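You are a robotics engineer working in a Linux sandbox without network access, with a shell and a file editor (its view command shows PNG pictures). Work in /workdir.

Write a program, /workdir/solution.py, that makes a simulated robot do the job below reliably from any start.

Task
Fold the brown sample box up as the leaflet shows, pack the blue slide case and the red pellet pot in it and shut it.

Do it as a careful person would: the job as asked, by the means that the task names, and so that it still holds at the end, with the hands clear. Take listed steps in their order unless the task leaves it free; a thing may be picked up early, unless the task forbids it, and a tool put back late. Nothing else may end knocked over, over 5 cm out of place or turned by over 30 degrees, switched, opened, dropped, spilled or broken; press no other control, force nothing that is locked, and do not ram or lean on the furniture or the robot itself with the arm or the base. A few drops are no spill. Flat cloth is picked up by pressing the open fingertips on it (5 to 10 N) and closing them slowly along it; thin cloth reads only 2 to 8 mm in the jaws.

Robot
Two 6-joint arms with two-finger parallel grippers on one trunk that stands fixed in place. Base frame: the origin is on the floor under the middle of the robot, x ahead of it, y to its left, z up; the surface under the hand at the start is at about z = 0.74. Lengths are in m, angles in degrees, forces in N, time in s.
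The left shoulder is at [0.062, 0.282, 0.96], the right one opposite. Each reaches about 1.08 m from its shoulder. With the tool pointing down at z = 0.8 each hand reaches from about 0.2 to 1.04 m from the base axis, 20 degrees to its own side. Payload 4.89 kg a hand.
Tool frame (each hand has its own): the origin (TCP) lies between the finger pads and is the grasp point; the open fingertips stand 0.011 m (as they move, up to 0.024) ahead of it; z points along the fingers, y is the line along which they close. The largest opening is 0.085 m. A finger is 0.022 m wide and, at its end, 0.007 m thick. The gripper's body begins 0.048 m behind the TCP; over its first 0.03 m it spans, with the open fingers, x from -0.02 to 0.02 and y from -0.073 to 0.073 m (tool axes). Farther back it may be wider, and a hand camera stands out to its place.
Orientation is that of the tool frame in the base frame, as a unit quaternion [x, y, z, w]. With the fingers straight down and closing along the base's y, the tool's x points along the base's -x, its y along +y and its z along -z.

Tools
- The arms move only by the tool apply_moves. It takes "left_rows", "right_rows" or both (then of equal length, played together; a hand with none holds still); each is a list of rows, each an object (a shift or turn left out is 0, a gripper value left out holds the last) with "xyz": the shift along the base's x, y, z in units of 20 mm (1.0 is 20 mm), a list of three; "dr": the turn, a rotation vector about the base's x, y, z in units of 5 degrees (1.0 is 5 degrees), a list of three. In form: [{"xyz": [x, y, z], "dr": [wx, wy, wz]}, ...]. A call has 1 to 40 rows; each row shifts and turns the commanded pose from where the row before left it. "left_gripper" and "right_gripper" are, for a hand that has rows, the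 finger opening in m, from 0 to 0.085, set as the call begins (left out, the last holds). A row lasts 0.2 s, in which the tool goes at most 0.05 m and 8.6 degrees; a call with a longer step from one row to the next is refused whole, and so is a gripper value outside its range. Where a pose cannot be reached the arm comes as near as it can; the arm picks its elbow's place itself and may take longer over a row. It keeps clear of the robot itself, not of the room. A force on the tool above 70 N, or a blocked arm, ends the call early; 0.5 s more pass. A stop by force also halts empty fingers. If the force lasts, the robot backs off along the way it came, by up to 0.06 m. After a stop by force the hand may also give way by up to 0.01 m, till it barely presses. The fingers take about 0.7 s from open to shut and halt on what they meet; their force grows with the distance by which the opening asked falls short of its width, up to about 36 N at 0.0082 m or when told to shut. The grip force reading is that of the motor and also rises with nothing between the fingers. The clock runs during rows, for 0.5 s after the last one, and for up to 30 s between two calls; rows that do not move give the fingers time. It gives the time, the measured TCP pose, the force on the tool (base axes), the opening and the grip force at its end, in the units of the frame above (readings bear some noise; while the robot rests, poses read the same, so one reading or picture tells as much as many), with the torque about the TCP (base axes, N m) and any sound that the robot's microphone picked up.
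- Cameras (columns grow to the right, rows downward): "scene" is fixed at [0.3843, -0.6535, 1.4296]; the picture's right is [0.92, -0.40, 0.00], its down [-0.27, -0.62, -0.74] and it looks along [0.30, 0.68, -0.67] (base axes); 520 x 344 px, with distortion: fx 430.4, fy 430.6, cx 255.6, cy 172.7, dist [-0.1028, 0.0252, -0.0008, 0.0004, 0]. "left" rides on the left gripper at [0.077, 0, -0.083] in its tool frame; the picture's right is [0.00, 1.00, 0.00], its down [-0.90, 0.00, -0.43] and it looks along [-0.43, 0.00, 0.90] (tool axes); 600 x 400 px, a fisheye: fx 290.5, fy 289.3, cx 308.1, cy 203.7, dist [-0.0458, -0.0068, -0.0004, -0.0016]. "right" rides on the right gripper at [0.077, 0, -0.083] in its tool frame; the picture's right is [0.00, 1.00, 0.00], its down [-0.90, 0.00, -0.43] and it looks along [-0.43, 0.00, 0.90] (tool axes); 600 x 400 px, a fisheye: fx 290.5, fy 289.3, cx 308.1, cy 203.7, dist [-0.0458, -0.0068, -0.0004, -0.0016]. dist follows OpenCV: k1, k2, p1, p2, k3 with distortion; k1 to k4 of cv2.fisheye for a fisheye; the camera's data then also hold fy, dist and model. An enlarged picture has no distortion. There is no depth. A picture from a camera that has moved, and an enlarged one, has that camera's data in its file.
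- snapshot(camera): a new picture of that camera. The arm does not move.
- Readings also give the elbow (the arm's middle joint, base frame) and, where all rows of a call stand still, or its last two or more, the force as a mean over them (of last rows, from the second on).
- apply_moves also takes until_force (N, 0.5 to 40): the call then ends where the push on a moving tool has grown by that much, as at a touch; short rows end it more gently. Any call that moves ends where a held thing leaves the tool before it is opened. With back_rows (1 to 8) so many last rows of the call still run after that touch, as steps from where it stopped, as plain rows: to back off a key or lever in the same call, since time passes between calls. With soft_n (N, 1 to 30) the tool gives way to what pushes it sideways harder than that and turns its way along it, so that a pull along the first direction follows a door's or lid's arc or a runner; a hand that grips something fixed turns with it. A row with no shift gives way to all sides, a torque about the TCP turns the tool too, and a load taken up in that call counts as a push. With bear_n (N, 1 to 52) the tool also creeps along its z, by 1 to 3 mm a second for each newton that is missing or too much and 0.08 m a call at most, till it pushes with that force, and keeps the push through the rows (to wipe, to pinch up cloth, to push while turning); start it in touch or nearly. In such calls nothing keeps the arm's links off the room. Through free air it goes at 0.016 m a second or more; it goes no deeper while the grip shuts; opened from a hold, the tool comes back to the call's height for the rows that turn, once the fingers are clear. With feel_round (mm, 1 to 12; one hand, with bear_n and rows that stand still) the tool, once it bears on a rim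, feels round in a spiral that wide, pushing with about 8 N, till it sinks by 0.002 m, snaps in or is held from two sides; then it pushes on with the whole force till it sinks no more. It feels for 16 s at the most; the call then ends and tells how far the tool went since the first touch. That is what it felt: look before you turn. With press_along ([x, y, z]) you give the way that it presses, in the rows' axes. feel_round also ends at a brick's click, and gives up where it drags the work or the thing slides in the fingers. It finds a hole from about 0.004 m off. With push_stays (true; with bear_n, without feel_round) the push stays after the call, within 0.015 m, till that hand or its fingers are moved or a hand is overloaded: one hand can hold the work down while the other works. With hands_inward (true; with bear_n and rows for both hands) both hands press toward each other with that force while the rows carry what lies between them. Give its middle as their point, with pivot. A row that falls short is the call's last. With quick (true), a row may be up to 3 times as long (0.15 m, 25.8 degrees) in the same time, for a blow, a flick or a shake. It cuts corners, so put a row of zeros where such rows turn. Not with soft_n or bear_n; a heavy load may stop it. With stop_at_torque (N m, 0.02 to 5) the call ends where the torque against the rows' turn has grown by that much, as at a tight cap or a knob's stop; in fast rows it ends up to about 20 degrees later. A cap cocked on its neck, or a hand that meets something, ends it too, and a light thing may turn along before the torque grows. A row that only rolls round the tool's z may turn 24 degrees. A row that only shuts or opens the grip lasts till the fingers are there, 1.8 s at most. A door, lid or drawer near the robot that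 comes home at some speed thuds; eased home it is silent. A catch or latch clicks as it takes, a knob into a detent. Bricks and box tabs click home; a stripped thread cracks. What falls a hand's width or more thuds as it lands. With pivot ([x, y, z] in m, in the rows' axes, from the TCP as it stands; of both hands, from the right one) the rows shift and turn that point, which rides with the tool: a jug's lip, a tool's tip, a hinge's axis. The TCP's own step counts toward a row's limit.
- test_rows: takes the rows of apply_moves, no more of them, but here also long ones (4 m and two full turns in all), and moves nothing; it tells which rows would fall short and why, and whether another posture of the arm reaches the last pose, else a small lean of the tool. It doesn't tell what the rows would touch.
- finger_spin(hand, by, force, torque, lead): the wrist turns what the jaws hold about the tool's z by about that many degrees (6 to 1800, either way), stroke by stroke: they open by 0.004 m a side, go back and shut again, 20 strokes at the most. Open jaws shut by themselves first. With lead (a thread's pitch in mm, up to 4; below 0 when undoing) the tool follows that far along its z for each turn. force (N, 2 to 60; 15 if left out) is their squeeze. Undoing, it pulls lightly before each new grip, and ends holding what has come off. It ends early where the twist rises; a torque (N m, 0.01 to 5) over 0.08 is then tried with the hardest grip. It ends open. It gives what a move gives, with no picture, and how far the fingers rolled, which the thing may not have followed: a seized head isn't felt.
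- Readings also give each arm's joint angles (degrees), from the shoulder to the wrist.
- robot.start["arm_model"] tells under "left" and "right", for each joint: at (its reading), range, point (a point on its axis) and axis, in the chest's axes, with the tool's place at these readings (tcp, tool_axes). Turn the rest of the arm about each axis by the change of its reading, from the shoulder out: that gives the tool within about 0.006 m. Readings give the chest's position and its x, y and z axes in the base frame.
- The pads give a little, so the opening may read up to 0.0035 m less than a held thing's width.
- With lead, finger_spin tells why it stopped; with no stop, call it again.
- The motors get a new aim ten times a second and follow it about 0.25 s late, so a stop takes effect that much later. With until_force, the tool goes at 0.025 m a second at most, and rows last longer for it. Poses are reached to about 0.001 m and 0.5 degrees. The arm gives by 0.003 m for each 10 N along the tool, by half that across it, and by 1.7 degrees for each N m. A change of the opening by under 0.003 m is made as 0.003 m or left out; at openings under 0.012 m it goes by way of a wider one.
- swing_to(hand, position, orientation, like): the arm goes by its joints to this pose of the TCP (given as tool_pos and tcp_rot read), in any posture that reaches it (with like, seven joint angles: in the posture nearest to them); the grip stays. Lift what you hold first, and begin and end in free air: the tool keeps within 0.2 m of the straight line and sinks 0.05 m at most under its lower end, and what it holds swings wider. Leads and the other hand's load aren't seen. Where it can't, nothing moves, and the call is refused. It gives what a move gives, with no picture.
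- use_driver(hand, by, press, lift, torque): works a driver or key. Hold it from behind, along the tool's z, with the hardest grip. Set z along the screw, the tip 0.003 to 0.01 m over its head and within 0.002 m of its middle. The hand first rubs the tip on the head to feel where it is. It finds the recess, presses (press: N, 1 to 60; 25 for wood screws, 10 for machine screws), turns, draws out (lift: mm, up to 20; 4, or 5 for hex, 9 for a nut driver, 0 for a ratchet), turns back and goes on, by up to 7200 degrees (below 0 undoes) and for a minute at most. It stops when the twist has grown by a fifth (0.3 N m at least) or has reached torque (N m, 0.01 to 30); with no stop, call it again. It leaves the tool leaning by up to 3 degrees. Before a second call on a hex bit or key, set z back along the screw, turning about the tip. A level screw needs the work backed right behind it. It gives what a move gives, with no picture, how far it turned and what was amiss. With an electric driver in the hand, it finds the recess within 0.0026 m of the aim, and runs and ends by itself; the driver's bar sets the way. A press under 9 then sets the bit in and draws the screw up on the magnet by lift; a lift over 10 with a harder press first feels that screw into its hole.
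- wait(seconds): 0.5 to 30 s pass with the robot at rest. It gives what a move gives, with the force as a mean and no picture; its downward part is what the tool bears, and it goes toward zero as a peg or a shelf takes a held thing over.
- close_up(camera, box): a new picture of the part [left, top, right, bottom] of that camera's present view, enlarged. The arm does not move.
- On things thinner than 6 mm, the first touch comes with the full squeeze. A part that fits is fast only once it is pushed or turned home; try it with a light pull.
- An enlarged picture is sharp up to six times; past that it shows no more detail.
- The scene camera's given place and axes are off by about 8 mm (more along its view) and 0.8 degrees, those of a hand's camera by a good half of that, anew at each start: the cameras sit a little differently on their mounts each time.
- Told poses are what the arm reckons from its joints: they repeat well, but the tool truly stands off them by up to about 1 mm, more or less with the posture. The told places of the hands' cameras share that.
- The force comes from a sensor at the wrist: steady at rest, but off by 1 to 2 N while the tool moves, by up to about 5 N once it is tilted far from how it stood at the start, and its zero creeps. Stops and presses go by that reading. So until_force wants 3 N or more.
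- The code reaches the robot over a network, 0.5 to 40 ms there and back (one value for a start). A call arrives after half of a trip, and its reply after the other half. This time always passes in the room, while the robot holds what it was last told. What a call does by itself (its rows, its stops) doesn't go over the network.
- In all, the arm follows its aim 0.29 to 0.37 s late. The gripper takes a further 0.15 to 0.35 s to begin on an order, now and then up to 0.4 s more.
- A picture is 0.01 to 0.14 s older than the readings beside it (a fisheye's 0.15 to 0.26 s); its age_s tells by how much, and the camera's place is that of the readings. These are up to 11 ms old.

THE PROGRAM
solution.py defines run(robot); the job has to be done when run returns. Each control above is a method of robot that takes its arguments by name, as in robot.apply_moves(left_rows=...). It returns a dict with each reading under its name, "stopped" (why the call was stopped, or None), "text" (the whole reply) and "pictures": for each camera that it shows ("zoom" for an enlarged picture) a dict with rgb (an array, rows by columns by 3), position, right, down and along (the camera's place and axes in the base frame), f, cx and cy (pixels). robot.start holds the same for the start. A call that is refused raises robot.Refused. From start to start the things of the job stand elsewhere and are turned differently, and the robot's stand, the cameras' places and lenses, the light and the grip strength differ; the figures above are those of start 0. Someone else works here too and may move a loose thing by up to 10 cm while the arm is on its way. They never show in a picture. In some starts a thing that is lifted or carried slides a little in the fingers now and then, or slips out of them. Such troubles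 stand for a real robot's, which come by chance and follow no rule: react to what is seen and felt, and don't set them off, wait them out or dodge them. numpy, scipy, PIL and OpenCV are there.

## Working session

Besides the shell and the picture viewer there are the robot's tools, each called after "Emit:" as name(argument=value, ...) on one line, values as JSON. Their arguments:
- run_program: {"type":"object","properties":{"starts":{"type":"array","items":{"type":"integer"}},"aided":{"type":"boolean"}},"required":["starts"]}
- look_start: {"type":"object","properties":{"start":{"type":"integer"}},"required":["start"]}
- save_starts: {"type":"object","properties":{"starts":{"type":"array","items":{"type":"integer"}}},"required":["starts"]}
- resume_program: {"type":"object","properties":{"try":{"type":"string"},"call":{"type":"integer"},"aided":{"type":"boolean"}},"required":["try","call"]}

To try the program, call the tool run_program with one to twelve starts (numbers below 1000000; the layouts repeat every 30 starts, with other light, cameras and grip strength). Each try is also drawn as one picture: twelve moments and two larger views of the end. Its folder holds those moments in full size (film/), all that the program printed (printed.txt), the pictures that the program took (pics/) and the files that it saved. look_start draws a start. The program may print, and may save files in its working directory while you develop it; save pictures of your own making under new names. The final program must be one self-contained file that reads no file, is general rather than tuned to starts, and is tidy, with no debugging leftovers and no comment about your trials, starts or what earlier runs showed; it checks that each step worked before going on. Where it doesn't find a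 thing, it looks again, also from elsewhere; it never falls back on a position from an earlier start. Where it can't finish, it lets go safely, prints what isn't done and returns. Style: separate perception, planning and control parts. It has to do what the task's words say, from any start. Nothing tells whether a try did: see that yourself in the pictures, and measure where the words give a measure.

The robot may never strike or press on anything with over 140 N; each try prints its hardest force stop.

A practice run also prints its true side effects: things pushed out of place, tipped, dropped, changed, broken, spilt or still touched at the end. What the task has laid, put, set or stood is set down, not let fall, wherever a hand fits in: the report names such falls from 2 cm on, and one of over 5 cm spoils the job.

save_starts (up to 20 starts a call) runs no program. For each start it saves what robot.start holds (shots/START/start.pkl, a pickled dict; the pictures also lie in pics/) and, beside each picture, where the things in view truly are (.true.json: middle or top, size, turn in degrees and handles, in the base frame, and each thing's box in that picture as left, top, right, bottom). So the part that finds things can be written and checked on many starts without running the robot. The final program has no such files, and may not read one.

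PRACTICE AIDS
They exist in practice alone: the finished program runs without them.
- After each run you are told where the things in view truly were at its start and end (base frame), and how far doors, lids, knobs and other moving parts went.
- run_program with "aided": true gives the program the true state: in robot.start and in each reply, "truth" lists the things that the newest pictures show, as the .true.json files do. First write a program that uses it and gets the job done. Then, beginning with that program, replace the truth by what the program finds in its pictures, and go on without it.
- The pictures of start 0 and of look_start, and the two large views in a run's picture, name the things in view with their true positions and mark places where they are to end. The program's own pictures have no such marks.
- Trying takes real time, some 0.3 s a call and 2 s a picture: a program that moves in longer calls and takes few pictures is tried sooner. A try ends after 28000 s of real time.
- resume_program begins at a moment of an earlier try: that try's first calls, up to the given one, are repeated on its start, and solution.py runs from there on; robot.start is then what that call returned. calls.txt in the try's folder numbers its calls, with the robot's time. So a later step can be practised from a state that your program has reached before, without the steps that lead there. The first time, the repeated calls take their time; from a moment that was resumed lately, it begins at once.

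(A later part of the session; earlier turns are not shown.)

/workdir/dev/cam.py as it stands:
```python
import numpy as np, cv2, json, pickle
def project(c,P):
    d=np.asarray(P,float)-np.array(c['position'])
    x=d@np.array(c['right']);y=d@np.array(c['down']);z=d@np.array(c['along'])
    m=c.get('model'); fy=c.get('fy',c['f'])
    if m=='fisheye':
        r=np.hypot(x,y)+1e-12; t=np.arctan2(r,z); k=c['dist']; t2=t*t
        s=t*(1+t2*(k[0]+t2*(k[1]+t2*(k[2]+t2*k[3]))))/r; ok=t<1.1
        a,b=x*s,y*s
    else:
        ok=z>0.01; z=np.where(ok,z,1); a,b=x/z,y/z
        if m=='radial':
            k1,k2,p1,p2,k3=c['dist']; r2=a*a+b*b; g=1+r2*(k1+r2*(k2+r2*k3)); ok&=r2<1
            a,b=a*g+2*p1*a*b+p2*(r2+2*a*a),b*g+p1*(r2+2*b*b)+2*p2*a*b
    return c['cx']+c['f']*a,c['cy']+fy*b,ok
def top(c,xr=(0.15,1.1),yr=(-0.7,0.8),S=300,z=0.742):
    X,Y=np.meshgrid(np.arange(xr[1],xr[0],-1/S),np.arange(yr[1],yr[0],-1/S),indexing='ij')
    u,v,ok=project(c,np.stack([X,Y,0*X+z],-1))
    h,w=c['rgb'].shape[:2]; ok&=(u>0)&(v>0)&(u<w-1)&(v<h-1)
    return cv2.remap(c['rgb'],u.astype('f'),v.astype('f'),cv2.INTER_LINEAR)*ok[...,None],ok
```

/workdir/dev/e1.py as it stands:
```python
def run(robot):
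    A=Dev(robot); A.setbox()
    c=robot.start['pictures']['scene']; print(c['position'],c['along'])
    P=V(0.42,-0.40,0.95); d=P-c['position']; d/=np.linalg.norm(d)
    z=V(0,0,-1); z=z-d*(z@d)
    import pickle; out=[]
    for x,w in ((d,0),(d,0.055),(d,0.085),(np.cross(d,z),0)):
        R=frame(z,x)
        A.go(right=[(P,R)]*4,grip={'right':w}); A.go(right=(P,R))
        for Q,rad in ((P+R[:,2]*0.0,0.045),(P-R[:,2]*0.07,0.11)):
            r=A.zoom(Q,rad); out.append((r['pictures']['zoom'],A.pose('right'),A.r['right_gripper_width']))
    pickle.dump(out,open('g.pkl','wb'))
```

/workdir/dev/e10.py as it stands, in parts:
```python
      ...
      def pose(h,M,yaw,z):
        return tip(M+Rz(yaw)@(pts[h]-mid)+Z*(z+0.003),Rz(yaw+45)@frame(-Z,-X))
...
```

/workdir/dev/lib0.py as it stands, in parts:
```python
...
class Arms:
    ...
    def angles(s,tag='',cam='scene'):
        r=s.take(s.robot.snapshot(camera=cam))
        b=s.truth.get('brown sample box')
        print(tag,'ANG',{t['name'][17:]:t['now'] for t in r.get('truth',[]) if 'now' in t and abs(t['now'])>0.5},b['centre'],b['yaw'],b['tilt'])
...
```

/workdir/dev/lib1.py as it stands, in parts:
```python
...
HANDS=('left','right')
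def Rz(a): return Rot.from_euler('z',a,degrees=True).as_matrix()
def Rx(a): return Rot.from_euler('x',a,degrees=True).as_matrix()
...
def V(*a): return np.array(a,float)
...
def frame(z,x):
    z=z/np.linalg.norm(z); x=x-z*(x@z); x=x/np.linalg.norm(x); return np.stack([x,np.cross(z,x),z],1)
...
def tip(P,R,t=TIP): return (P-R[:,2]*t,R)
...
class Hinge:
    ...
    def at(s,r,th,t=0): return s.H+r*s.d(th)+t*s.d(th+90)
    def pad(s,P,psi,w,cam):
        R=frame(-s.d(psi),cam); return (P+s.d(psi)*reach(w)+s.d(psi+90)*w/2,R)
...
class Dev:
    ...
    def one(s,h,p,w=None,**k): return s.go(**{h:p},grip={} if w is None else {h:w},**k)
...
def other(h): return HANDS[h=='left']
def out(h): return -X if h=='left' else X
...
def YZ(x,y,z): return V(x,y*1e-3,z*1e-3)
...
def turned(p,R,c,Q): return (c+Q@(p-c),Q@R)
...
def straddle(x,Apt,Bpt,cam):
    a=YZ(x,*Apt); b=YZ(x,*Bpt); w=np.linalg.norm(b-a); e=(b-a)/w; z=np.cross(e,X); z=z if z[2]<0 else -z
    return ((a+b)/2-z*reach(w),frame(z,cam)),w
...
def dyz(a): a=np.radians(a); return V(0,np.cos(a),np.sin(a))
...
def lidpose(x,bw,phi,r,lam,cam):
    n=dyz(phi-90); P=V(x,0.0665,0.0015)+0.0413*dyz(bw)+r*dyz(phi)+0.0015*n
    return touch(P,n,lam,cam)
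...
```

```bash
cd /workdir; cat > tmp/col.py <<'E'
import json,glob,numpy as np,cv2,sys,pickle
sys.path.insert(0,'dev')
from cam import *
np.set_printoptions(precision=2,suppress=True,linewidth=200)
def truth(n):
    T={}
    for f in glob.glob(f'shots/{n}/pics/*.true.json'):
        for t in json.load(open(f))['things']: T[t['name']]=t
    return T
def loc(t,pts):
    a=np.radians(t['yaw']); R=np.array([[np.cos(a),-np.sin(a),0],[np.sin(a),np.cos(a),0],[0,0,1]]); return np.array(pts)@R.T+t['centre']
def samp(c,P):
    u,v,ok=project(c,P); ok&=(u>2)&(v>2)&(u<597)&(v<397)
    if ok.sum()<len(P)*0.6: return None
    im=cv2.blur(c['rgb'].astype('f'),(3,3)); px=im[v[ok].round().astype(int),u[ok].round().astype(int)]+1
    f=np.c_[np.log(px[:,0]/px[:,1]),np.log(px[:,2]/px[:,1]),px[:,1]]; return np.median(f,0),np.percentile(np.abs(f-np.median(f,0)),80,axis=0)
rng=np.random.default_rng(0)
for n in range(20):
    s=pickle.load(open(f'shots/{n}/start.pkl','rb')); T=truth(n)
    for k in ('left','right'):
        c=s['pictures'][k]; b=T['brown sample box']
        card=samp(c,loc(b,np.c_[rng.uniform(-.08,.08,200),rng.uniform(-.05,.2,200),np.zeros(200)]))
        tab=samp(c,np.c_[rng.uniform(.45,.75,600),rng.uniform(-.4,.5,600),np.full(600,.74)])
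        if tab is None: continue
        o='%2d %s tab %s'%(n,k[0],tab[0])
        if card: o+=' card %s %s'%(card[0]-tab[0]*[1,1,0],card[1][:2])
        if 'grey sample tray' in T:
            tr=samp(c,loc(T['grey sample tray'],[(x,y,0) for x in (-.06,-.055,.055,.06) for y in np.linspace(-.07,.07,9)]))
            if tr: o+=' tray %s'%(tr[0]-tab[0]*[1,1,0])
        print(o)
E
python3 tmp/col.py; python3 - <<'E'
import sys,glob,json,cv2,numpy as np
for f in sorted(glob.glob('/workdir/runs/030_start1/pics/*.png'))[::2]+sorted(glob.glob('/workdir/runs/022_start1/pics/*.png'))[::3]:
    im=cv2.blur(cv2.imread(f)[...,::-1].astype('f'),(5,5))+1; a=np.log(im[...,0]/im[...,1]); b=np.log(im[...,2]/im[...,1]); m=(a<-0.1)&(b<0)&(im[...,1]>60)
    print(f[-14:],m.mean().round(2),np.median(a[m]).round(3),np.median(b[m]).round(3),np.median(im[...,1][m]).round())
E
```

```text
 0 l tab [ -0.11  -0.1  158.78] card [  0.28  -0.18 156.89] [0.01 0.01]
 0 r tab [ -0.09  -0.11 173.39] card [  0.28  -0.18 169.89] [0.   0.01] tray [  0.09   0.1  168.28]
 1 l tab [ -0.13  -0.13 177.78] card [  0.28  -0.18 165.33] [0.01 0.01] tray [  0.09   0.11 171.06]
 1 r tab [ -0.16  -0.09 168.56] card [  0.28  -0.18 151.61] [0.01 0.01] tray [  0.1    0.1  164.83]
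 2 l tab [ -0.12  -0.05 145.44] card [  0.29  -0.17 132.11] [0.01 0.02]
 2 r tab [ -0.14  -0.05 164.44] card [  0.28  -0.17 148.11] [0.01 0.01]
 3 l tab [ -0.13  -0.11 174.28] card [  0.28  -0.17 168.61] [0.   0.01]
 3 r tab [ -0.12  -0.13 164.94] card [  0.27  -0.17 161.33] [0.   0.01] tray [  0.1    0.11 181.22]
 4 l tab [ -0.11  -0.08 138.44] card [  0.22  -0.18 139.44] [0.01 0.01] tray [  0.02   0.12 133.61]
 4 r tab [ -0.14  -0.12 152.28] card [  0.27  -0.17 150.28] [0.   0.01] tray [  0.1    0.11 175.06]
 5 l tab [ -0.13  -0.11 133.33] card [  0.3   -0.19 110.83] [0.01 0.02] tray [  0.09   0.11 119.94]
 5 r tab [ -0.12  -0.12 157.72] card [  0.29  -0.18 140.  ] [0.01 0.01] tray [  0.1    0.11 163.39]
 6 l tab [ -0.13  -0.08 148.  ] card [  0.29  -0.17 144.67] [0.   0.01] tray [  0.09   0.11 137.78]
 6 r tab [ -0.16  -0.05 167.33] card [  0.28  -0.17 165.  ] [0.01 0.01] tray [  0.11   0.1  181.89]
 7 l tab [ -0.15  -0.08 156.78] card [  0.29  -0.16 152.  ] [0.   0.01]
 8 l tab [ -0.15  -0.06 134.67] card [  0.29  -0.18 132.78] [0.01 0.01]
 8 r tab [ -0.11  -0.06 148.78]
 9 l tab [ -0.11  -0.09 173.44] card [  0.28  -0.16 172.22] [0.   0.01] tray [  0.1    0.1  169.06]
 9 r tab [ -0.12  -0.09 202.28] card [  0.27  -0.16 197.44] [0.01 0.01] tray [  0.1    0.1  232.44]
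10 l tab [ -0.17  -0.07 128.56] card [  0.29  -0.18 127.33] [0.01 0.01]
10 r tab [ -0.15  -0.08 146.22] card [  0.29  -0.18 144.  ] [0.01 0.01] tray [  0.1    0.11 152.  ]
11 l tab [ -0.16  -0.04 130.11] card [  0.29  -0.18 124.89] [0.01 0.01] tray [  0.1    0.11 132.83]
11 r tab [ -0.11  -0.05 165.22] card [  0.26  -0.17 163.22] [0.01 0.01] tray [  0.08   0.11 169.11]
12 l tab [ -0.16  -0.05 144.  ] tray [  0.09   0.11 123.33]
12 r tab [ -0.13  -0.08 146.  ] card [  0.29  -0.18 139.67] [0.01 0.01] tray [  0.1    0.11 144.67]
13 l tab [ -0.18  -0.06 140.  ] card [  0.29  -0.18 136.56] [0.01 0.01] tray [  0.09   0.11 136.11]
13 r tab [ -0.13  -0.08 144.44] card [  0.26  -0.18 136.17] [0.01 0.01] tray [  0.08   0.1  159.33]
14 l tab [ -0.13  -0.11 160.67] card [  0.3   -0.19 118.56] [0.01 0.01]
14 r tab [ -0.12  -0.11 165.28] card [  0.29  -0.19 121.83] [0.01 0.01]
15 l tab [ -0.21  -0.02 163.  ] card [  0.29  -0.18 158.33] [0.01 0.01] tray [  0.09   0.11 146.67]
16 l tab [ -0.02  -0.11 153.78] card [  0.19  -0.18 153.89] [0.   0.01] tray [  0.01   0.11 143.61]
16 r tab [ -0.06  -0.12 150.22] card [  0.26  -0.17 152.22] [0.01 0.01] tray [  0.08   0.11 148.78]
17 l tab [ -0.07  -0.1  170.22] card [  0.29  -0.18 127.22] [0.01 0.02]
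17 r tab [ -0.13  -0.08 187.61]
18 l tab [ -0.16  -0.05 160.06] card [  0.28  -0.17 155.06] [0.01 0.01] tray [  0.09   0.11 148.06]
18 r tab [ -0.17  -0.04 164.78] card [  0.27  -0.17 160.33] [0.01 0.01] tray [  0.09   0.1  157.89]
19 l tab [ -0.15  -0.09 164.78] card [  0.28  -0.17 158.28] [0.01 0.01]
19 r tab [ -0.13  -0.09 152.67] card [  0.28  -0.16 148.06] [0.   0.01] tray [  0.1    0.1  158.67]
/267_right.png 0.57 -0.171 -0.095 169.0
s/274_left.png 0.33 -0.136 -0.133 171.0
s/278_left.png 0.36 -0.135 -0.132 182.0
s/282_left.png 0.33 -0.136 -0.133 179.0
s/287_left.png 0.37 -0.135 -0.134 163.0
s/291_left.png 0.32 -0.133 -0.133 185.0
s/295_left.png 0.46 -0.132 -0.131 201.0
/098_right.png 0.28 -0.171 -0.094 161.0
s/108_left.png 0.45 -0.132 -0.132 164.0
s/117_left.png 0.47 -0.134 -0.132 166.0
s/123_left.png 0.45 -0.138 -0.133 143.0
s/130_left.png 0.33 -0.135 -0.131 164.0
```

```bash
cd /workdir; cat > dev/ik.py <<'E'
import numpy as np, pickle
from scipy.spatial.transform import Rotation as Rot
from scipy.optimize import least_squares
M=pickle.load(open('/workdir/shots/0/start.pkl','rb'))['arm_model']; J=[0,1,3,4,5,6]
def fk(h,q):
    m=M[h]; R=np.eye(3); t=np.array([0,0,0.96]); pts=[]
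    for a,j in zip(q,J):
        p=np.array(m['point'][j]); ax=np.array(m['axis'][j]); pts.append(R@p+t)
        Q=Rot.from_rotvec(ax/np.linalg.norm(ax)*np.radians(a-m['at'][j])).as_matrix(); t=t+R@(p-Q@p); R=R@Q
    return R@np.array(m['tcp'])+t,R@np.array(m['tool_axes']).T,np.array(pts)
def ik(h,p,R,q0=None):
    m=M[h]; rg=np.array(m['range'])[J]; q0=np.array(m['at'])[J] if q0 is None else q0
    def f(q):
        a,Q,_=fk(h,q); return np.r_[(a-p)*1000,Rot.from_matrix(Q@R.T).as_rotvec()*200]
    r=least_squares(f,np.clip(q0,rg[:,0]+.1,rg[:,1]-.1),bounds=rg.T,x_scale=10,xtol=1e-6,ftol=1e-6)
    return r.x,np.linalg.norm(r.fun),fk(h,r.x)[2]
E
cat > tmp/t.py <<'E'
import sys; sys.path.insert(0,'dev')
from ik import *; from lib1 import *
np.set_printoptions(precision=0,suppress=True)
def show(tag,h,C,yaw,pose):
    B=Rz(yaw); q,e,pts=ik(h,V(*C,0.74)+B@pose[0],B@pose[1]); print('%-12s'%tag,h[0],C,'err %.0f'%e,q,'w1',pts[3]*1e3,'w2',pts[4]*1e3,'w3',pts[5]*1e3)
for h in HANDS:
  for C in ((0.46,0.12),(0.46,0.27),(0.56,0.2)):
    g=tip(V(out(h)[0]*0.0915,0.015,0.018),frame(-dyz(125),-Y)); show('rock0',h,C,-90,g); show('rock90',h,C,-90,turned(*g,V(0,.0665,0),Rx(-90)))
for h in HANDS:
  for C in ((0.42,0.12),(0.42,0.27),(0.5,0.12),(0.5,0.27)):
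    H=Hinge(V(0,0.2306,0.0015),Y,Z,0.033); show('flap',h,C,-90,H.pad(H.at(0.045,0,0.002),65,0.03,out(h)))
for C in ((0.46,0.12),(0.46,0.27),(0.56,0.27)):
    H=Hinge(V(0.02,-0.0665,0.0015),-Y,Z,0.087); show('front','right',C,-90,H.pad(H.at(0.1,0,0.002),65,0.05,X))
    P,w=straddle(-0.045,(-72,27),(-31,50),-X); show('straddle','left',C,-90,P)
for C in ((0.5,0.1),(0.5,0.22),(0.58,0.22)):
    show('flap push','right',C,0,tip(YZ(0,-56,55),frame(-dyz(150),-X))); show('lid','left',C,0,lidpose(0,30,30,0.15,45,-X))
    show('pack','right',C,0,tip(V(0.035,0,0.01),frame(-Z,-Y)))
E
python3 tmp/t.py
```

```text
rock0        l (0.46, 0.12) err 0 [ 15.  34. 148. 216.  98.  12.] w1 [275. 356. 919.] w2 [243. 233. 919.] w3 [380. 212. 894.]
rock90       l (0.46, 0.12) err 0 [ 6. 51. 71. 67. 85.  3.] w1 [ 718.  344. 1025.] w2 [ 705.  218. 1025.] w3 [680. 212. 886.]
rock0        l (0.46, 0.27) err 0 [-17.  38. 159. 230.  80. -14.] w1 [206. 458. 920.] w2 [243. 337. 920.] w3 [380. 362. 894.]
rock90       l (0.46, 0.27) err 0 [-6. 47. 78. 70. 95. -4.] w1 [ 691.  482. 1025.] w2 [ 705.  355. 1025.] w3 [680. 362. 886.]
rock0        l (0.56, 0.2) err 0 [ -1.  35. 140. 210.  89.  -1.] w1 [339. 417. 918.] w2 [341. 290. 918.] w3 [480. 292. 894.]
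rock90       l (0.56, 0.2) err 0 [-0. 62. 48. 55. 90. -0.] w1 [ 804.  418. 1026.] w2 [ 804.  291. 1026.] w3 [780. 292. 886.]
rock0        r (0.46, 0.12) err 0 [ 45.  38. 119. 184. 114.  39.] w1 [ 348. -125.  931.] w2 [259. -34. 931.] w3 [380.  28. 894.]
rock90       r (0.46, 0.12) err 0 [23. 65. 41. 54. 71. 14.] w1 [ 757. -112. 1023.] w2 [ 706.    5. 1023.] w3 [680.  28. 886.]
rock0        r (0.46, 0.27) err 0 [ 54.  47.  96. 165. 118.  49.] w1 [372.  29. 938.] w2 [269. 103. 938.] w3 [380. 178. 894.]
rock90       r (0.46, 0.27) err 21 [32. 84.  2. 41. 63. 21.] w1 [ 751.   12. 1025.] w2 [ 684.  120. 1025.] w3 [665. 162. 892.]
rock0        r (0.56, 0.2) err 0 [ 43.  47.  98. 172. 113.  38.] w1 [445. -45. 930.] w2 [358.  47. 930.] w3 [480. 108. 894.]
rock90       r (0.56, 0.2) err 46 [24. 84.  2. 44. 66. 18.] w1 [ 800.  -81. 1034.] w2 [ 748.   35. 1034.] w3 [743.  77. 899.]
flap         l (0.42, 0.12) err 0 [ 13.  54.  64.  93.  85. -79.] w1 [ 733.  264. 1032.] w2 [ 705.  140. 1032.] w3 [752. 120. 900.]
flap         l (0.42, 0.27) err 0 [  1.  48.  75.  98.  89. -89.] w1 [ 706.  399. 1032.] w2 [ 703.  272. 1032.] w3 [752. 270. 900.]
flap         l (0.5, 0.12) err 0 [ 11.  66.  39.  81.  85. -80.] w1 [ 810.  262. 1032.] w2 [ 785.  138. 1032.] w3 [832. 120. 900.]
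flap         l (0.5, 0.27) err 0 [  1.  59.  53.  87.  90. -89.] w1 [ 786.  399. 1032.] w2 [ 783.  272. 1032.] w3 [832. 270. 900.]
flap         r (0.42, 0.12) err 0 [ 28.  79.  13.  69.  79. -64.] w1 [ 772.  -36. 1028.] w2 [ 712.   77. 1028.] w3 [752. 120. 900.]
flap         r (0.42, 0.27) err 54 [ 35.  85.   2.  79.  74. -55.] w1 [ 726.   50. 1013.] w2 [ 654.  155. 1013.] w3 [707. 226. 903.]
flap         r (0.5, 0.12) err 37 [ 25.  85.   2.  72.  78. -65.] w1 [ 795.  -68. 1023.] w2 [ 741.   47. 1023.] w3 [797.  96. 904.]
flap         r (0.5, 0.27) err 91 [ 32.  86.   2.  87.  73. -55.] w1 [ 750.   15. 1001.] w2 [ 683.  123. 1001.] w3 [752. 200. 904.]
front        r (0.46, 0.12) err 0 [ 60.  34. 117. 164. 111. -32.] w1 [267. -48. 969.] w2 [157.  16. 969.] w3 [247. 100. 901.]
straddle     l (0.46, 0.12) err 0 [ 26.  23. 149. 199. 102. -67.] w1 [255. 318. 963.] w2 [199. 204. 963.] w3 [329. 165. 921.]
front        r (0.46, 0.27) err 0 [ 66.  46.  91. 147. 113. -26.] w1 [282. 109. 974.] w2 [166. 160. 974.] w3 [247. 250. 901.]
straddle     l (0.46, 0.27) err 1 [ -7.  24. 164. 217.  87. -97.] w1 [178. 428. 960.] w2 [195. 302. 960.] w3 [330. 314. 921.]
front        r (0.56, 0.27) err 0 [ 59.  49.  85. 147. 111. -33.] w1 [364. 101. 969.] w2 [255. 167. 969.] w3 [347. 250. 901.]
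straddle     l (0.56, 0.27) err 0 [ -5.  24. 149. 202.  87. -95.] w1 [281. 433. 959.] w2 [293. 307. 959.] w3 [429. 315. 921.]
flap push    r (0.5, 0.1) err 0 [ 12.  43. 123. 186.  32.  24.] w1 [ 436. -330.  893.] w2 [ 409. -206.  893.] w3 [500. -99. 878.]
lid          l (0.5, 0.1) err 0 [-31.  15. 128. 116.  53. -40.] w1 [ 358.  591. 1057.] w2 [ 424.  482. 1057.] w3 [500. 457. 940.]
pack         r (0.5, 0.1) err 0 [ 37.  43.  87. 130.  90. -53.] w1 [ 530.  -62. 1015.] w2 [ 455.   40. 1015.] w3 [535. 100. 915.]
flap push    r (0.5, 0.22) err 0 [ 25.  50. 109. 195.  38.  43.] w1 [ 481. -215.  868.] w2 [ 427. -100.  868.] w3 [500.  21. 878.]
lid          l (0.5, 0.22) err 0 [-43.  19. 120. 105.  59. -53.] w1 [ 353.  684. 1068.] w2 [ 440.  591. 1067.] w3 [500. 577. 940.]
pack         r (0.5, 0.22) err 0 [ 44.  54.  65. 120.  90. -46.] w1 [ 551.   59. 1015.] w2 [ 463.  151. 1015.] w3 [535. 220. 915.]
flap push    r (0.58, 0.22) err 0 [ 22.  53.  98. 184.  37.  39.] w1 [ 550. -215.  873.] w2 [502. -97. 873.] w3 [580.  21. 878.]
lid          l (0.58, 0.22) err 0 [-37.  26. 109. 104.  56. -47.] w1 [ 435.  697. 1063.] w2 [ 512.  596. 1063.] w3 [580. 577. 940.]
pack         r (0.58, 0.22) err 0 [ 40.  61.  51. 112.  90. -50.] w1 [ 620.   58. 1015.] w2 [ 538.  156. 1015.] w3 [615. 220. 915.]
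```

View /workdir/runs/030_start1/film.png

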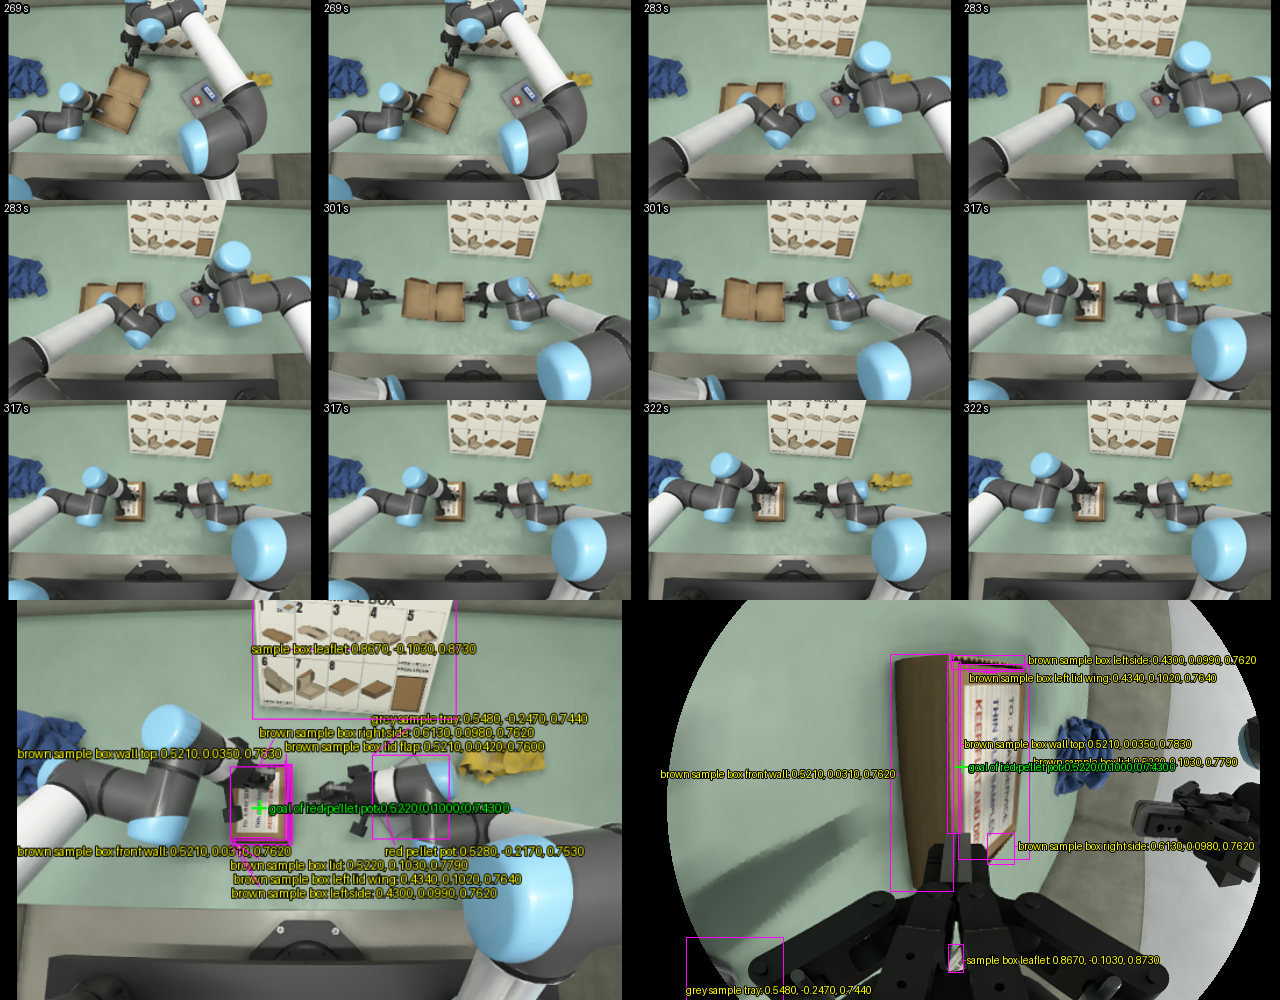

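```bash
mkdir -p /workdir/src; cd /workdir; cat > src/a_geometry.py <<'E'
"""Fold the sample box as its leaflet shows, pack the slide case and the pellet pot, and shut it.

Lengths are in mm, angles in degrees, forces in N. The table frame is the robot's base frame
lowered onto the table top. The box frame has its origin under the middle of the box's floor,
x to the box's right and y toward the lid.

Parts: geometry, perception, planning, control, and the job that ties them together.
"""
from dataclasses import dataclass, field, replace
from itertools import product

import cv2
import numpy as np
from scipy.optimize import least_squares
from scipy.spatial.transform import Rotation

# ======================================================================================
# Geometry
# ======================================================================================

X, Y, Z = np.eye(3)
TABLE = np.array([0.0, 0.0, 0.74])                 # table top in the base frame, m
HANDS = ("left", "right")
OTHER = {"left": "right", "right": "left"}
SIDE = {"left": -1, "right": 1}                    # sign of x in the box frame


class Failure(Exception):
    """A step could not be completed."""


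def vec(*values):
    return np.array(values, float)


def unit(v):
    return v / np.linalg.norm(v, axis=-1, keepdims=True)


def sin(angle):
    return np.sin(np.radians(angle))


def cos(angle):
    return np.cos(np.radians(angle))


def wrap(angle):
    return (angle + 180) % 360 - 180


def rotation(rotvec):
    return cv2.Rodrigues(np.radians(np.asarray(rotvec, float)))[0]


def rotvec_of(matrix):
    return np.degrees(Rotation.from_matrix(matrix).as_rotvec())


class Pose:
    """A rigid transform."""

    def __init__(self, p=(0, 0, 0), R=np.eye(3)):
        self.p, self.R = np.asarray(p, float), R

    @staticmethod
    def turn(axis, angle, about):
        R = rotation(axis * angle)
        return Pose(about - R @ about, R)

    @staticmethod
    def on_table(x, y, yaw):
        return Pose((x, y, 0), rotation(Z * yaw))

    def __matmul__(self, other):
        return Pose(self.p + self.R @ other.p, self.R @ other.R)

    def __add__(self, shift):
        return Pose(self.p + shift, self.R)

    def inverse(self):
        return Pose(-self.p @ self.R, self.R.T)

    def apply(self, points):
        return points @ self.R.T + self.p


def rectangle(x0, x1, y0, y1):
    return [(x0, y0), (x1, y0), (x1, y1), (x0, y1)]


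def cutting_pattern():
    """The blank's convex panels, parents first: parent, point on the crease, its axis, outline."""
    panels = {
        "floor": (None, (0, 0), X, rectangle(-91.5, 91.5, -66.5, 66.5)),
        "front wall": ("floor", (0, -66.5), -X, rectangle(-93, 93, -107.5, -66.5)),
        "wall top": ("front wall", (0, -107.5), -X, rectangle(-89.5, 89.5, -114.4, -107.5)),
        "inner wall": ("wall top", (0, -114.4), -X,
                       [(-89.5, -114.4), (89.5, -114.4), (86, -153.5), (-86, -153.5)]),
        "back wall": ("floor", (0, 66.5), X, rectangle(-91.5, 91.5, 66.5, 107.8)),
        "lid": ("back wall", (0, 107.8), X, rectangle(-88, 88, 107.8, 230.6)),
        "flap": ("lid", (0, 230.6), X, [(-82, 230.6), (82, 230.6), (70, 263.5), (-70, 263.5)]),
    }
    for side, s in SIDE.items():
        for name, parent, (x, y), axis, outline in (
            ("tab", "inner wall", (0, -153.5), -X, rectangle(34, 67, -156.5, -153.5)),
            ("side", "floor", (91.5, 0), -s * Y, rectangle(91.5, 133, -63.5, 63.5)),
            ("front ear", side + " side", (0, -63.2), -X,
             [(94.5, -63.2), (131, -63.2), (131, -96), (121, -116), (94.5, -116)]),
            ("back ear", side + " side", (0, 63.2), X,
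             [(94.5, 63.2), (131, 63.2), (131, 92), (121, 111.5), (94.5, 111.5)]),
            ("wing", "lid", (87, 0), -s * Y,
             [(87, 114), (95, 115.5), (100, 119), (111, 133.5), (120, 151), (120, 211), (87, 224)]),
        ):
            panels[f"{side} {name}"] = (parent, (s * x, y), axis, [(s * a, b) for a, b in outline])
    return panels


CARD = 3.0                                         # thickness of the board
PANELS = cutting_pattern()
BLANK_MIDDLE = vec(0, 53, 0)
BACK_CREASE = vec(0, 66.5, CARD / 2)
WALL = 41.3                                        # from a wall's lower crease to its upper one


def along_outline(outline, spacing):
    """Evenly spaced points on a polygon's sides, and the direction of the side at each."""
    corners = np.array([(x, y, 0.0) for x, y in outline])
    points, directions = [], []
    for a, b in zip(corners, np.roll(corners, -1, axis=0)):
        count = max(1, int(np.linalg.norm(b - a) / spacing))
        points += [a + (b - a) * (i + 0.5) / count for i in range(count)]
        directions += [unit(b - a)] * count
    return np.array(points), np.array(directions)


@dataclass(frozen=True)
class Box:
    """Where the box lies and how far its creases are bent."""
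    x: float
    y: float
    yaw: float
    angles: dict = field(default_factory=dict)
    lid_down: bool = False                         # lying on its back wall and lid, the tray raised

    @property
    def frame(self):
        return Pose.on_table(self.x, self.y, self.yaw)

    def bent(self, angles):
        return replace(self, angles={**self.angles, **angles})

    def panel_frames(self):
        frames = {None: self.frame}
        if self.lid_down:
            frames[None] = self.frame @ Pose.turn(X, -self.angles["back wall"], BACK_CREASE)
        for name, (parent, crease, axis, _) in PANELS.items():
            frames[name] = frames[parent]
            if name in self.angles:
                frames[name] = frames[name] @ Pose.turn(axis, self.angles[name], vec(*crease, CARD / 2))
        return [frames[name] for name in PANELS]


@dataclass(frozen=True)
class Item:
    name: str
    colour: str
    length: float
    width: float
    height: float
    berth: float                                   # x of its place in the box


ITEMS = (Item("blue slide case", "blue", 84, 32, 18, 35), Item("red pellet pot", "red", 49, 49, 18, -30))


E
cat > src/b_perception.py <<'E'
# ======================================================================================
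# Perception
# ======================================================================================

CARD_TINT = vec(0.28, -0.18)                       # log(R/G), log(B/G) of the board less the table's
MAP_HEIGHT = CARD / 2                              # pictures are laid onto this level
WORK_AREA = ((150, -620), (1050, 780))             # corners of the table area that is surveyed


def rim_samples():
    """Points round every panel: panel number, place and direction, once for each way of facing."""
    parts = [along_outline(outline, 5) for _, _, _, outline in PANELS.values()]
    index = np.concatenate([np.full(len(points), i) for i, (points, _) in enumerate(parts)])
    points, directions = (np.vstack(column) for column in zip(*parts))
    return np.tile(index, 2), np.vstack([points, points]), np.vstack([directions, -directions])


RIM_PANEL, RIM_POINT, RIM_DIRECTION = rim_samples()
PRISMS = [np.array([(x, y, z) for x, y in outline for z in (0, CARD)]) for _, _, _, outline in PANELS.values()]


def place_points(frames, panel, points):
    R, p = np.array([f.R for f in frames]), np.array([f.p for f in frames])
    return np.einsum("nij,nj->ni", R[panel], points) + p[panel]


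def cast(eye, points, height=MAP_HEIGHT):
    """Where the rays from the eye through the points meet a level."""
    rays = points - eye
    return (eye + rays * (height - eye[2]) / np.minimum(rays[..., 2:], -1.0))[..., :2]


class Camera:
    """What is learnt about a hand camera: the error of its mount and its colour of the table."""

    def __init__(self):
        self.mount = np.zeros(6)
        self.table_tint = None


class Picture:
    """A hand camera's picture."""

    def __init__(self, camera, data):
        self.camera, self.data = camera, data
        self.rgb = cv2.GaussianBlur(data["rgb"].astype(np.float32), (0, 0), 0.7)
        axes = np.array([data["right"], data["down"], data["along"]], float).T
        self.told = Pose((np.array(data["position"]) - TABLE) * 1000, Rotation.from_matrix(axes).as_matrix())

    def pose(self, mount=None):
        mount = self.camera.mount if mount is None else mount
        return self.told @ Pose(mount[:3], rotation(mount[3:]))

    def colours_at(self, points):
        """Colours at a grid of places in the table frame; black outside the picture."""
        x, y, z = np.moveaxis(self.pose().inverse().apply(points), -1, 0)
        radius = np.hypot(x, y) + 1e-9
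        angle = np.arctan2(radius, z)
        scale = angle * np.polyval([*self.data["dist"][::-1], 1], angle ** 2) / radius
        u = np.where(angle < 1.0, self.data["cx"] + self.data["f"] * x * scale, -9)
        v = self.data["cy"] + self.data["fy"] * y * scale
        return cv2.remap(self.rgb, u.astype(np.float32), v.astype(np.float32), cv2.INTER_LINEAR)


def tint_of(rgb):
    return np.log((rgb[..., ::2] + 2) / (rgb[..., 1:2] + 2))


def level_grid(low, high, cell):
    x, y = np.meshgrid(*(np.arange(a, b, cell) for a, b in zip(low, high)))
    return np.dstack([x, y, np.full(x.shape, MAP_HEIGHT)])


def learn_table_tint(picture):
    """The table has the commonest greenish tint ahead of the robot."""
    rgb = picture.colours_at(level_grid((430, -450), (780, 550), 3))
    tints = tint_of(rgb[rgb[..., 1] > 50])
    tints = tints[tints[:, 0] < 0.04]
    if len(tints) < 500:
        raise Failure("the table is not in view")
    counts, a, b = np.histogram2d(*tints.T, bins=100, range=[(-0.5, 0.5)] * 2)
    row, column = np.unravel_index(cv2.GaussianBlur(counts, (0, 0), 1.5).argmax(), counts.shape)
    near = np.linalg.norm(tints - vec(a[row], b[column]), axis=1) < 0.05
    picture.camera.table_tint = np.median(tints[near], axis=0)


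class Map:
    """A picture laid onto the table and sorted by colour. Columns run along x, rows along y."""

    def __init__(self, picture, low, high, cell=1.0):
        self.picture, self.low, self.cell = picture, vec(*low), cell
        self.eye = picture.pose().p
        rgb = picture.colours_at(level_grid(low, high, cell))
        tint = tint_of(rgb) - picture.camera.table_tint
        lit = rgb.max(axis=2)
        off_line = np.abs(tint @ unit(vec(-CARD_TINT[1], CARD_TINT[0])))
        self.brown = (tint @ CARD_TINT / (CARD_TINT @ CARD_TINT)).astype(np.float32)
        self.seen = lit > 0
        self.table = (np.abs(self.brown) < 0.3) & (off_line < 0.065) & (lit > 45)
        self.card = (self.brown > 0.65) & (off_line < 0.04 + 0.1 * self.brown) & (lit > 30)
        self.red = (tint[..., 0] > 0.75) & (tint[..., 1] > -0.25) & (lit > 45)
        self.blue = (tint[..., 1] > 0.4) & (tint[..., 1] - tint[..., 0] > 0.55) & (lit > 40)
        self.evidence = self.card.astype(np.float32) - self.table

    @staticmethod
    def around(picture, middle, half, cell=1.0):
        return Map(picture, np.round(middle[:2]) - half, np.round(middle[:2]) + half, cell)

    def pixels(self, places):
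        return ((places - self.low) / self.cell).astype(np.float32)

    def read(self, layer, places):
        """A layer's values at a 2-D array of places."""
        u, v = np.moveaxis(self.pixels(places), -1, 0)
        return cv2.remap(layer.astype(np.float32), u, v, cv2.INTER_LINEAR)

    def silhouette(self, box):
        mask = np.zeros(self.seen.shape, np.uint8)
        for frame, prism in zip(box.panel_frames(), PRISMS):
            corners = np.round(self.pixels(cast(self.eye, frame.apply(prism))) * 8).astype(np.int32)
            cv2.fillConvexPoly(mask, cv2.convexHull(corners), 1, shift=3)
        return mask

    def rim(self, box):
        """The model's points that lie on its silhouette: panel, point, place here, outward normal."""
        frames = box.panel_frames()
        under, over, ahead = (cast(self.eye, place_points(frames, RIM_PANEL, RIM_POINT + offset))
                              for offset in (0, CARD * Z, RIM_DIRECTION))
        normal = unit((ahead - under)[:, ::-1] * (1, -1) + 1e-9)
        upper = (((over - under) * normal).sum(axis=1) > 0)[:, None]
        place = np.where(upper, over, under)
        beyond = place[:, None] + normal[:, None] * vec(1.8, 4, 7)[:, None]
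        keep = self.read(self.silhouette(box), beyond).max(axis=1) < 0.3
        keep &= np.linalg.norm(ahead - under, axis=1) > 0.4
        return RIM_PANEL[keep], (RIM_POINT + upper * CARD * Z)[keep], place[keep], normal[keep]

    def match_edges(self, box, span):
        """For the silhouette's points, the nearest change from board to table within the span."""
        panel, point, place, normal = self.rim(box)
        offsets = np.arange(-span - 4, span + 4.1, 0.5)
        line = place[:, None] + normal[:, None] * offsets[:, None]
        brown, card, table = (self.read(layer, line) for layer in (self.brown, self.card, self.table))
        k = np.arange(8, len(offsets) - 9)
        edge = (brown[:, k] >= 0.5) & (brown[:, k + 1] < 0.5) & (card[:, k - 5] > 0.5)
        edge &= (table[:, k + 6] > 0.5) & (table[:, k + 9] > 0.5)
        found = np.flatnonzero(edge.any(axis=1))
        best = k[np.where(edge, np.abs(offsets[k]), np.inf).argmin(axis=1)][found]
        inner, outer = brown[found, best], brown[found, best + 1]
        shift = offsets[best] + 0.5 * (inner - 0.5) / (inner - outer)
        seen = np.c_[place[found] + normal[found] * shift[:, None], np.full(len(found), MAP_HEIGHT)]
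        return Edges(self.picture, panel[found], point[found], normal[found], self.picture.pose().inverse().apply(seen))

    def contradictions(self, box):
        """How many of the silhouette's points have table inside them or board outside."""
        _, _, place, normal = self.rim(box)
        inside, outside = (place[:, None] + normal[:, None] * d for d in (-4, 5))
        wrong = self.read(self.table & (self.silhouette(box) > 0), inside) > 0.9
        return int((wrong | (self.read(self.card, outside) > 0.9)).sum())


@dataclass
class Edges:
    """Points of the model, each paired with a ray (camera frame) along which an edge was seen."""
    picture: Picture
    panel: np.ndarray
    point: np.ndarray
    normal: np.ndarray
    ray: np.ndarray

    def misses(self, frames, mount=None):
        camera = self.picture.pose(mount)
        model = cast(camera.p, place_points(frames, self.panel, self.point))
        return ((model - cast(camera.p, camera.apply(self.ray))) * self.normal).sum(axis=1)


def search_box(maps, box, yaws):
    """Slides the box's silhouette, at each yaw, over maps that share one grid."""
    best_score, best = -np.inf, box
    band = np.ones((int(24 / maps[0].cell) | 1,) * 2, np.uint8)
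    pad = int(330 / maps[0].cell)
    for yaw in yaws:
        middle = box.frame.apply(BLANK_MIDDLE)
        x, y, _ = middle - rotation(Z * yaw) @ BLANK_MIDDLE
        trial, score = replace(box, x=x, y=y, yaw=yaw), 0
        for view in maps:
            shape = view.silhouette(trial)
            template = 2.0 * shape - cv2.dilate(shape, band)
            left, top, width, height = cv2.boundingRect(cv2.dilate(shape, band))
            template = template[top:top + height, left:left + width].astype(np.float32)
            fit = cv2.matchTemplate(np.pad(view.evidence, pad + len(shape)), template, cv2.TM_CCORR)
            row, column = top + len(shape), left + len(shape)
            score = score + fit[row:row + 2 * pad, column:column + 2 * pad]
        row, column = np.unravel_index(score.argmax(), score.shape)
        if score.max() > best_score:
            best_score = score.max()
            best = replace(trial, x=x + (column - pad) * maps[0].cell, y=y + (row - pad) * maps[0].cell)
    return best


def scan_crease(maps, box, name):
    """The crease's angle that covers the most board and the least table; ties go to the expected."""
    expected = box.angles.get(name, 0)

    def agreement(angle):
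        covered = sum((view.evidence * view.silhouette(box.bent({name: angle}))).sum() * view.cell ** 2 for view in maps)
        return covered - 2 * abs(angle - expected)
    return box.bent({name: max(expected + np.arange(-(expected // 6) * 6, 120 - expected, 6), key=agreement)})


def refine_box(maps, box, creases, spans=(12, 6, 3, 3)):
    """Fits the pose and the named creases to the edges seen."""
    def posed(values):
        return replace(box, x=values[0], y=values[1], yaw=values[2]).bent(dict(zip(creases, values[3:])))

    def misses(values):
        frames = posed(values).panel_frames()
        return np.concatenate([e.misses(frames) for e in edges] + [(values - start) / 10])

    values = start = vec(box.x, box.y, box.yaw, *(box.angles.get(name, 0) for name in creases))
    for span in spans:
        edges = [view.match_edges(posed(values), span) for view in maps]
        values = least_squares(misses, values, loss="cauchy", f_scale=span / 3, xtol=1e-5, ftol=1e-4).x
    return posed(values)


def is_borne_out(maps, box):
    """Enough of the silhouette is seen, facing both ways, and little of it is contradicted."""
    normals = np.vstack([view.match_edges(box, 2).normal for view in maps])
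    weakest = np.linalg.eigvalsh(normals.T @ normals)[0]
    return weakest > 10 and sum(view.contradictions(box) for view in maps) < 0.1 * len(normals)


def locate_box(pictures, expected, creases=()):
    """The box near its expected place, with the named creases measured, or None."""
    middle = expected.frame.apply(BLANK_MIDDLE)
    for searching in (False, True):
        box = expected
        if searching:
            coarse = [Map.around(picture, middle, 440, 4) for picture in pictures]
            box = search_box(coarse, box, box.yaw + np.arange(-36, 37, 4))
            middle = box.frame.apply(BLANK_MIDDLE)
        maps = [Map.around(picture, middle, 330) for picture in pictures]
        box = refine_box(maps, box, (), (12, 6))
        for name in creases:
            box = scan_crease(maps, box, name)
        box = refine_box(maps, box, creases, (8, 4, 3))
        if is_borne_out(maps, box):
            return box
    return None


def find_blank(pictures):
    """The flat blank, anywhere on the table, or None."""
    coarse = [Map(picture, *WORK_AREA, 5) for picture in pictures]
    rough = search_box(coarse, Box(540, 130, -90), np.arange(-270, 90, 6))
    maps = [Map.around(picture, rough.frame.apply(BLANK_MIDDLE), 330) for picture in pictures]
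    box = refine_box(maps, rough, (), (20, 12, 8))
    edges = sum(len(view.match_edges(box, 10).panel) for view in maps)
    return box if edges > 80 else None


def calibrate(pictures, box):
    """Fits the cameras' mounts and the blank's pose to views from differently turned hands."""
    cameras = list({id(p.camera): p.camera for p in pictures}.values())

    def misses(values):
        frames = Box(*values[:3]).panel_frames()
        mounts = values[3:].reshape(-1, 6)
        seen = [e.misses(frames, mounts[cameras.index(e.picture.camera)]) for e in edges]
        return np.concatenate(seen + [(mounts / vec(8, 8, 8, 1, 1, 1)).ravel()])

    values = np.concatenate([vec(box.x, box.y, box.yaw)] + [camera.mount for camera in cameras])
    for span in (20, 12, 6, 3, 3):
        maps = [Map.around(picture, box.frame.apply(BLANK_MIDDLE), 300) for picture in pictures]
        edges = [view.match_edges(box, span) for view in maps]
        values = least_squares(misses, values, loss="cauchy", f_scale=span / 3, x_scale="jac", ftol=1e-5).x
        box = Box(*values[:3])
        for camera, mount in zip(cameras, values[3:].reshape(-1, 6)):
            camera.mount = mount
    return box if all(is_borne_out([view], box) for view in maps) else None


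def find_item(picture, item, low, high):
    """Middle (x, y) and heading of the long side of the blob that has the item's colour and size."""
    view = Map(picture, low, high)
    shrink = (view.eye[2] - 4 - item.height / 2) / (view.eye[2] - MAP_HEIGHT)
    blobs = cv2.morphologyEx(getattr(view, item.colour).astype(np.uint8), cv2.MORPH_CLOSE, np.ones((5, 5)))
    best_misfit, best = 16, None
    for contour in cv2.findContours(blobs, cv2.RETR_EXTERNAL, cv2.CHAIN_APPROX_NONE)[0]:
        if len(contour) < 80:
            continue
        outline = view.eye[:2] + (contour[:, 0] + view.low - view.eye[:2]) * shrink
        middle, (a, b), angle = cv2.minAreaRect(outline.astype(np.float32))
        heading = angle if a > b else angle + 90
        smear = (middle - view.eye[:2]) * item.height / view.eye[2]
        spread = np.abs(smear @ rotation(Z * heading)[:2, :2])
        misfit = np.abs(vec(max(a, b), min(a, b)) - spread - (item.length, item.width)).sum()
        if misfit < best_misfit:
            best_misfit, best = misfit, vec(*middle, heading)
    return best


class Room:
    """The table's front edge, and how far each place is from whatever else stands on the table."""
    CELL = 5.0

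    def __init__(self, pictures, box):
        maps = [Map(picture, *WORK_AREA, self.CELL) for picture in pictures]
        table = np.any([view.table for view in maps], axis=0).astype(np.uint8)
        table = cv2.morphologyEx(table, cv2.MORPH_OPEN, np.ones((2, 2)))
        x, y, _ = np.moveaxis(level_grid(*WORK_AREA, self.CELL), -1, 0)
        rows = table[(y[:, 0] > -200) & (y[:, 0] < 450)]
        self.edge = float(x[0, (rows.mean(axis=0) > 0.3).argmax()])
        free = table | cv2.dilate(maps[0].silhouette(box), np.ones((5, 5))) | (x < self.edge + 15)
        free = cv2.morphologyEx(free.astype(np.uint8), cv2.MORPH_CLOSE, np.ones((3, 3)))
        self.distance = (cv2.distanceTransform(free, cv2.DIST_L2, 5)
                         - cv2.distanceTransform(1 - free, cv2.DIST_L2, 5)) * self.CELL

    def clearance(self, points):
        """The least distance of the points (last but one axis) from an obstacle; below 0 inside one."""
        cell = np.round((points[..., :2] - WORK_AREA[0]) / self.CELL).astype(int)
        column, row = np.moveaxis(np.clip(cell, 0, np.array(self.distance.shape[::-1]) - 1), -1, 0)
        return self.distance[row, column].min(axis=-1)


E
cat > dev/ptest.py <<'E'
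import sys,json,glob,pickle,time
exec(open('/workdir/src/a_geometry.py').read()+open('/workdir/src/b_perception.py').read())
np.set_printoptions(precision=1,suppress=True,linewidth=200)
def truth(n):
    T={}
    for f in glob.glob(f'/workdir/shots/{n}/pics/*.true.json'):
        for t in json.load(open(f))['things']: T[t['name']]=t
    return T
def paint(v,box=None):
    im=np.zeros(v.seen.shape+(3,),np.uint8); im[v.seen]=70; im[v.table]=(60,160,60); im[v.card]=(40,120,200); im[v.red]=(0,0,255); im[v.blue]=(255,0,0)
    if box is not None:
        cv2.drawContours(im,cv2.findContours(v.silhouette(box),cv2.RETR_EXTERNAL,cv2.CHAIN_APPROX_NONE)[0],-1,(255,255,255),1)
    return np.ascontiguousarray(im.transpose(1,0,2)[::-1,::-1])
def tile(ims,cols):
    while len(ims)%cols: ims.append(0*ims[0])
    cv2.imwrite('/workdir/tmp/a.png',np.vstack([np.hstack(ims[i:i+cols]) for i in range(0,len(ims),cols)]))
if __name__=='__main__':
  ims=[]
  for n in range(20):
    s=pickle.load(open(f'/workdir/shots/{n}/start.pkl','rb')); T=truth(n); t0=time.time()
    P=[Picture(Camera(),s['pictures'][h]) for h in HANDS]
    for p in P: learn_table_tint(p)
    b=find_blank(P); t1=time.time(); tb=T['brown sample box']
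    if b is None: print(n,'none'); continue
    c=calibrate(P,b); t2=time.time()
    room=Room(P,c or b)
    o=[]
    for it in ITEMS:
        f=[find_item(p,it,(250,-550),(850,300)) for p in P]; t=T[it.name]
        o+=[None if g is None else np.round(np.r_[g[:2]-np.array(t['centre'][:2])*1e3,wrap(2*(g[2]-t['yaw']))/2]).astype(int).tolist() for g in f]
    print(n,vec(b.x-tb['centre'][0]*1e3,b.y-tb['centre'][1]*1e3,wrap(b.yaw-tb['yaw'])),c and vec(c.x-tb['centre'][0]*1e3,c.y-tb['centre'][1]*1e3,wrap(c.yaw-tb['yaw'])),'%.1f %.1f'%(t1-t0,t2-t1),room.edge,o)
    im=paint(Map(P[0],*WORK_AREA,5),c or b); im2=paint(Map(P[1],*WORK_AREA,5)); im2[(room.distance<0).T[::-1,::-1]]//=3; im2[(np.abs(room.distance-5)<3).T[::-1,::-1]]=255
    ims+=[im,im2]
  tile(ims,6)
E
python3 dev/ptest.py
```

```text
0 [-1.3  1.5 -0.2] [1.7 0.7 0. ] 1.0 0.4 385.0 [None, [3, 1, 0], None, None]
1 [-4.  -2.9 -0.2] [-3.3 -2.4  0.1] 0.9 0.5 310.0 [[-2, -6, -1], [-1, -4, 0], None, None]
2 [-0.1  0.5 -0.2] [ 0.1 -0.2 -0.2] 0.8 0.4 370.0 [None, None, None, None]
3 [-2.1  2.3 -0.1] [-0.6 -2.  -0.1] 0.8 0.4 375.0 [None, None, None, None]
4 [-2.6  7.4 -0.5] [-1.8  2.4 -0.3] 0.8 0.4 380.0 [[-2, 0, 0], None, None, None]
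5 [-4.6 -2.8  0.3] [-0.2  1.   0.6] 0.9 0.4 340.0 [None, None, None, None]
6 [-7.9 -2.1  0.9] [-3.   1.7 -0.1] 0.9 0.4 355.0 [None, [-2, 1, 0], None, None]
7 [ 5.1 -1.  -0.4] [0.2 2.2 0.2] 0.9 0.5 515.0 [None, None, None, None]
8 [ 1.2 -4.4 -0.1] [-1.  -2.2  0.2] 0.8 0.4 575.0 [None, None, None, None]
9 [-0.  -0.5  0.3] [-3.6 -0.3  0.4] 0.9 0.5 365.0 [None, None, None, None]
10 [-5.2 -2.9 -0.6] [-2.7  0.4 -0.7] 0.9 0.5 515.0 [None, None, None, None]
11 [-1.4 -8.2  0.1] [-2.9 -2.4  0.1] 0.9 0.4 425.0 [[-4, -7, -1], [-2, -5, 0], None, None]
12 [-1.5 -2.2  0.3] [-2.5 -3.9  0.3] 0.9 0.4 370.0 [[-1, -6, -1], None, None, None]
13 [-0.7  1.4  0.1] [0.9 0.3 0.8] 0.8 0.4 380.0 [[0, -2, -3], None, None, None]
14 [-1.6  0.2 -0.7] [-2.1  0.1 -0.4] 0.9 0.5 325.0 [[-2, -2, 0], [-1, 0, 1], None, None]
15 [-2.7 -0.2  1. ] [0.1 0.7 0.7] 0.9 0.4 405.0 [[3, -3, 1], [1, 0, -1], None, None]
16 [-4.3 -4.1 -0. ] [-2.3  2.3  0.2] 0.9 0.5 380.0 [None, [-2, 2, 0], None, [0, 1, -16]]
17 [-2.9 -2.5  0.3] [ 1.4 -0.3 -0.1] 0.8 0.4 305.0 [[0, -2, -2], None, None, None]
18 [ 3.7 -2.3 -0.5] [ 0.7 -3.2 -0.5] 0.8 0.5 360.0 [[-1, -9, -1], [1, -5, -1], None, None]
19 [-2.  -0.5 -0.5] [-1.6  2.2 -0.5] 0.8 0.4 345.0 [None, [0, -13, 23], None, None]
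```

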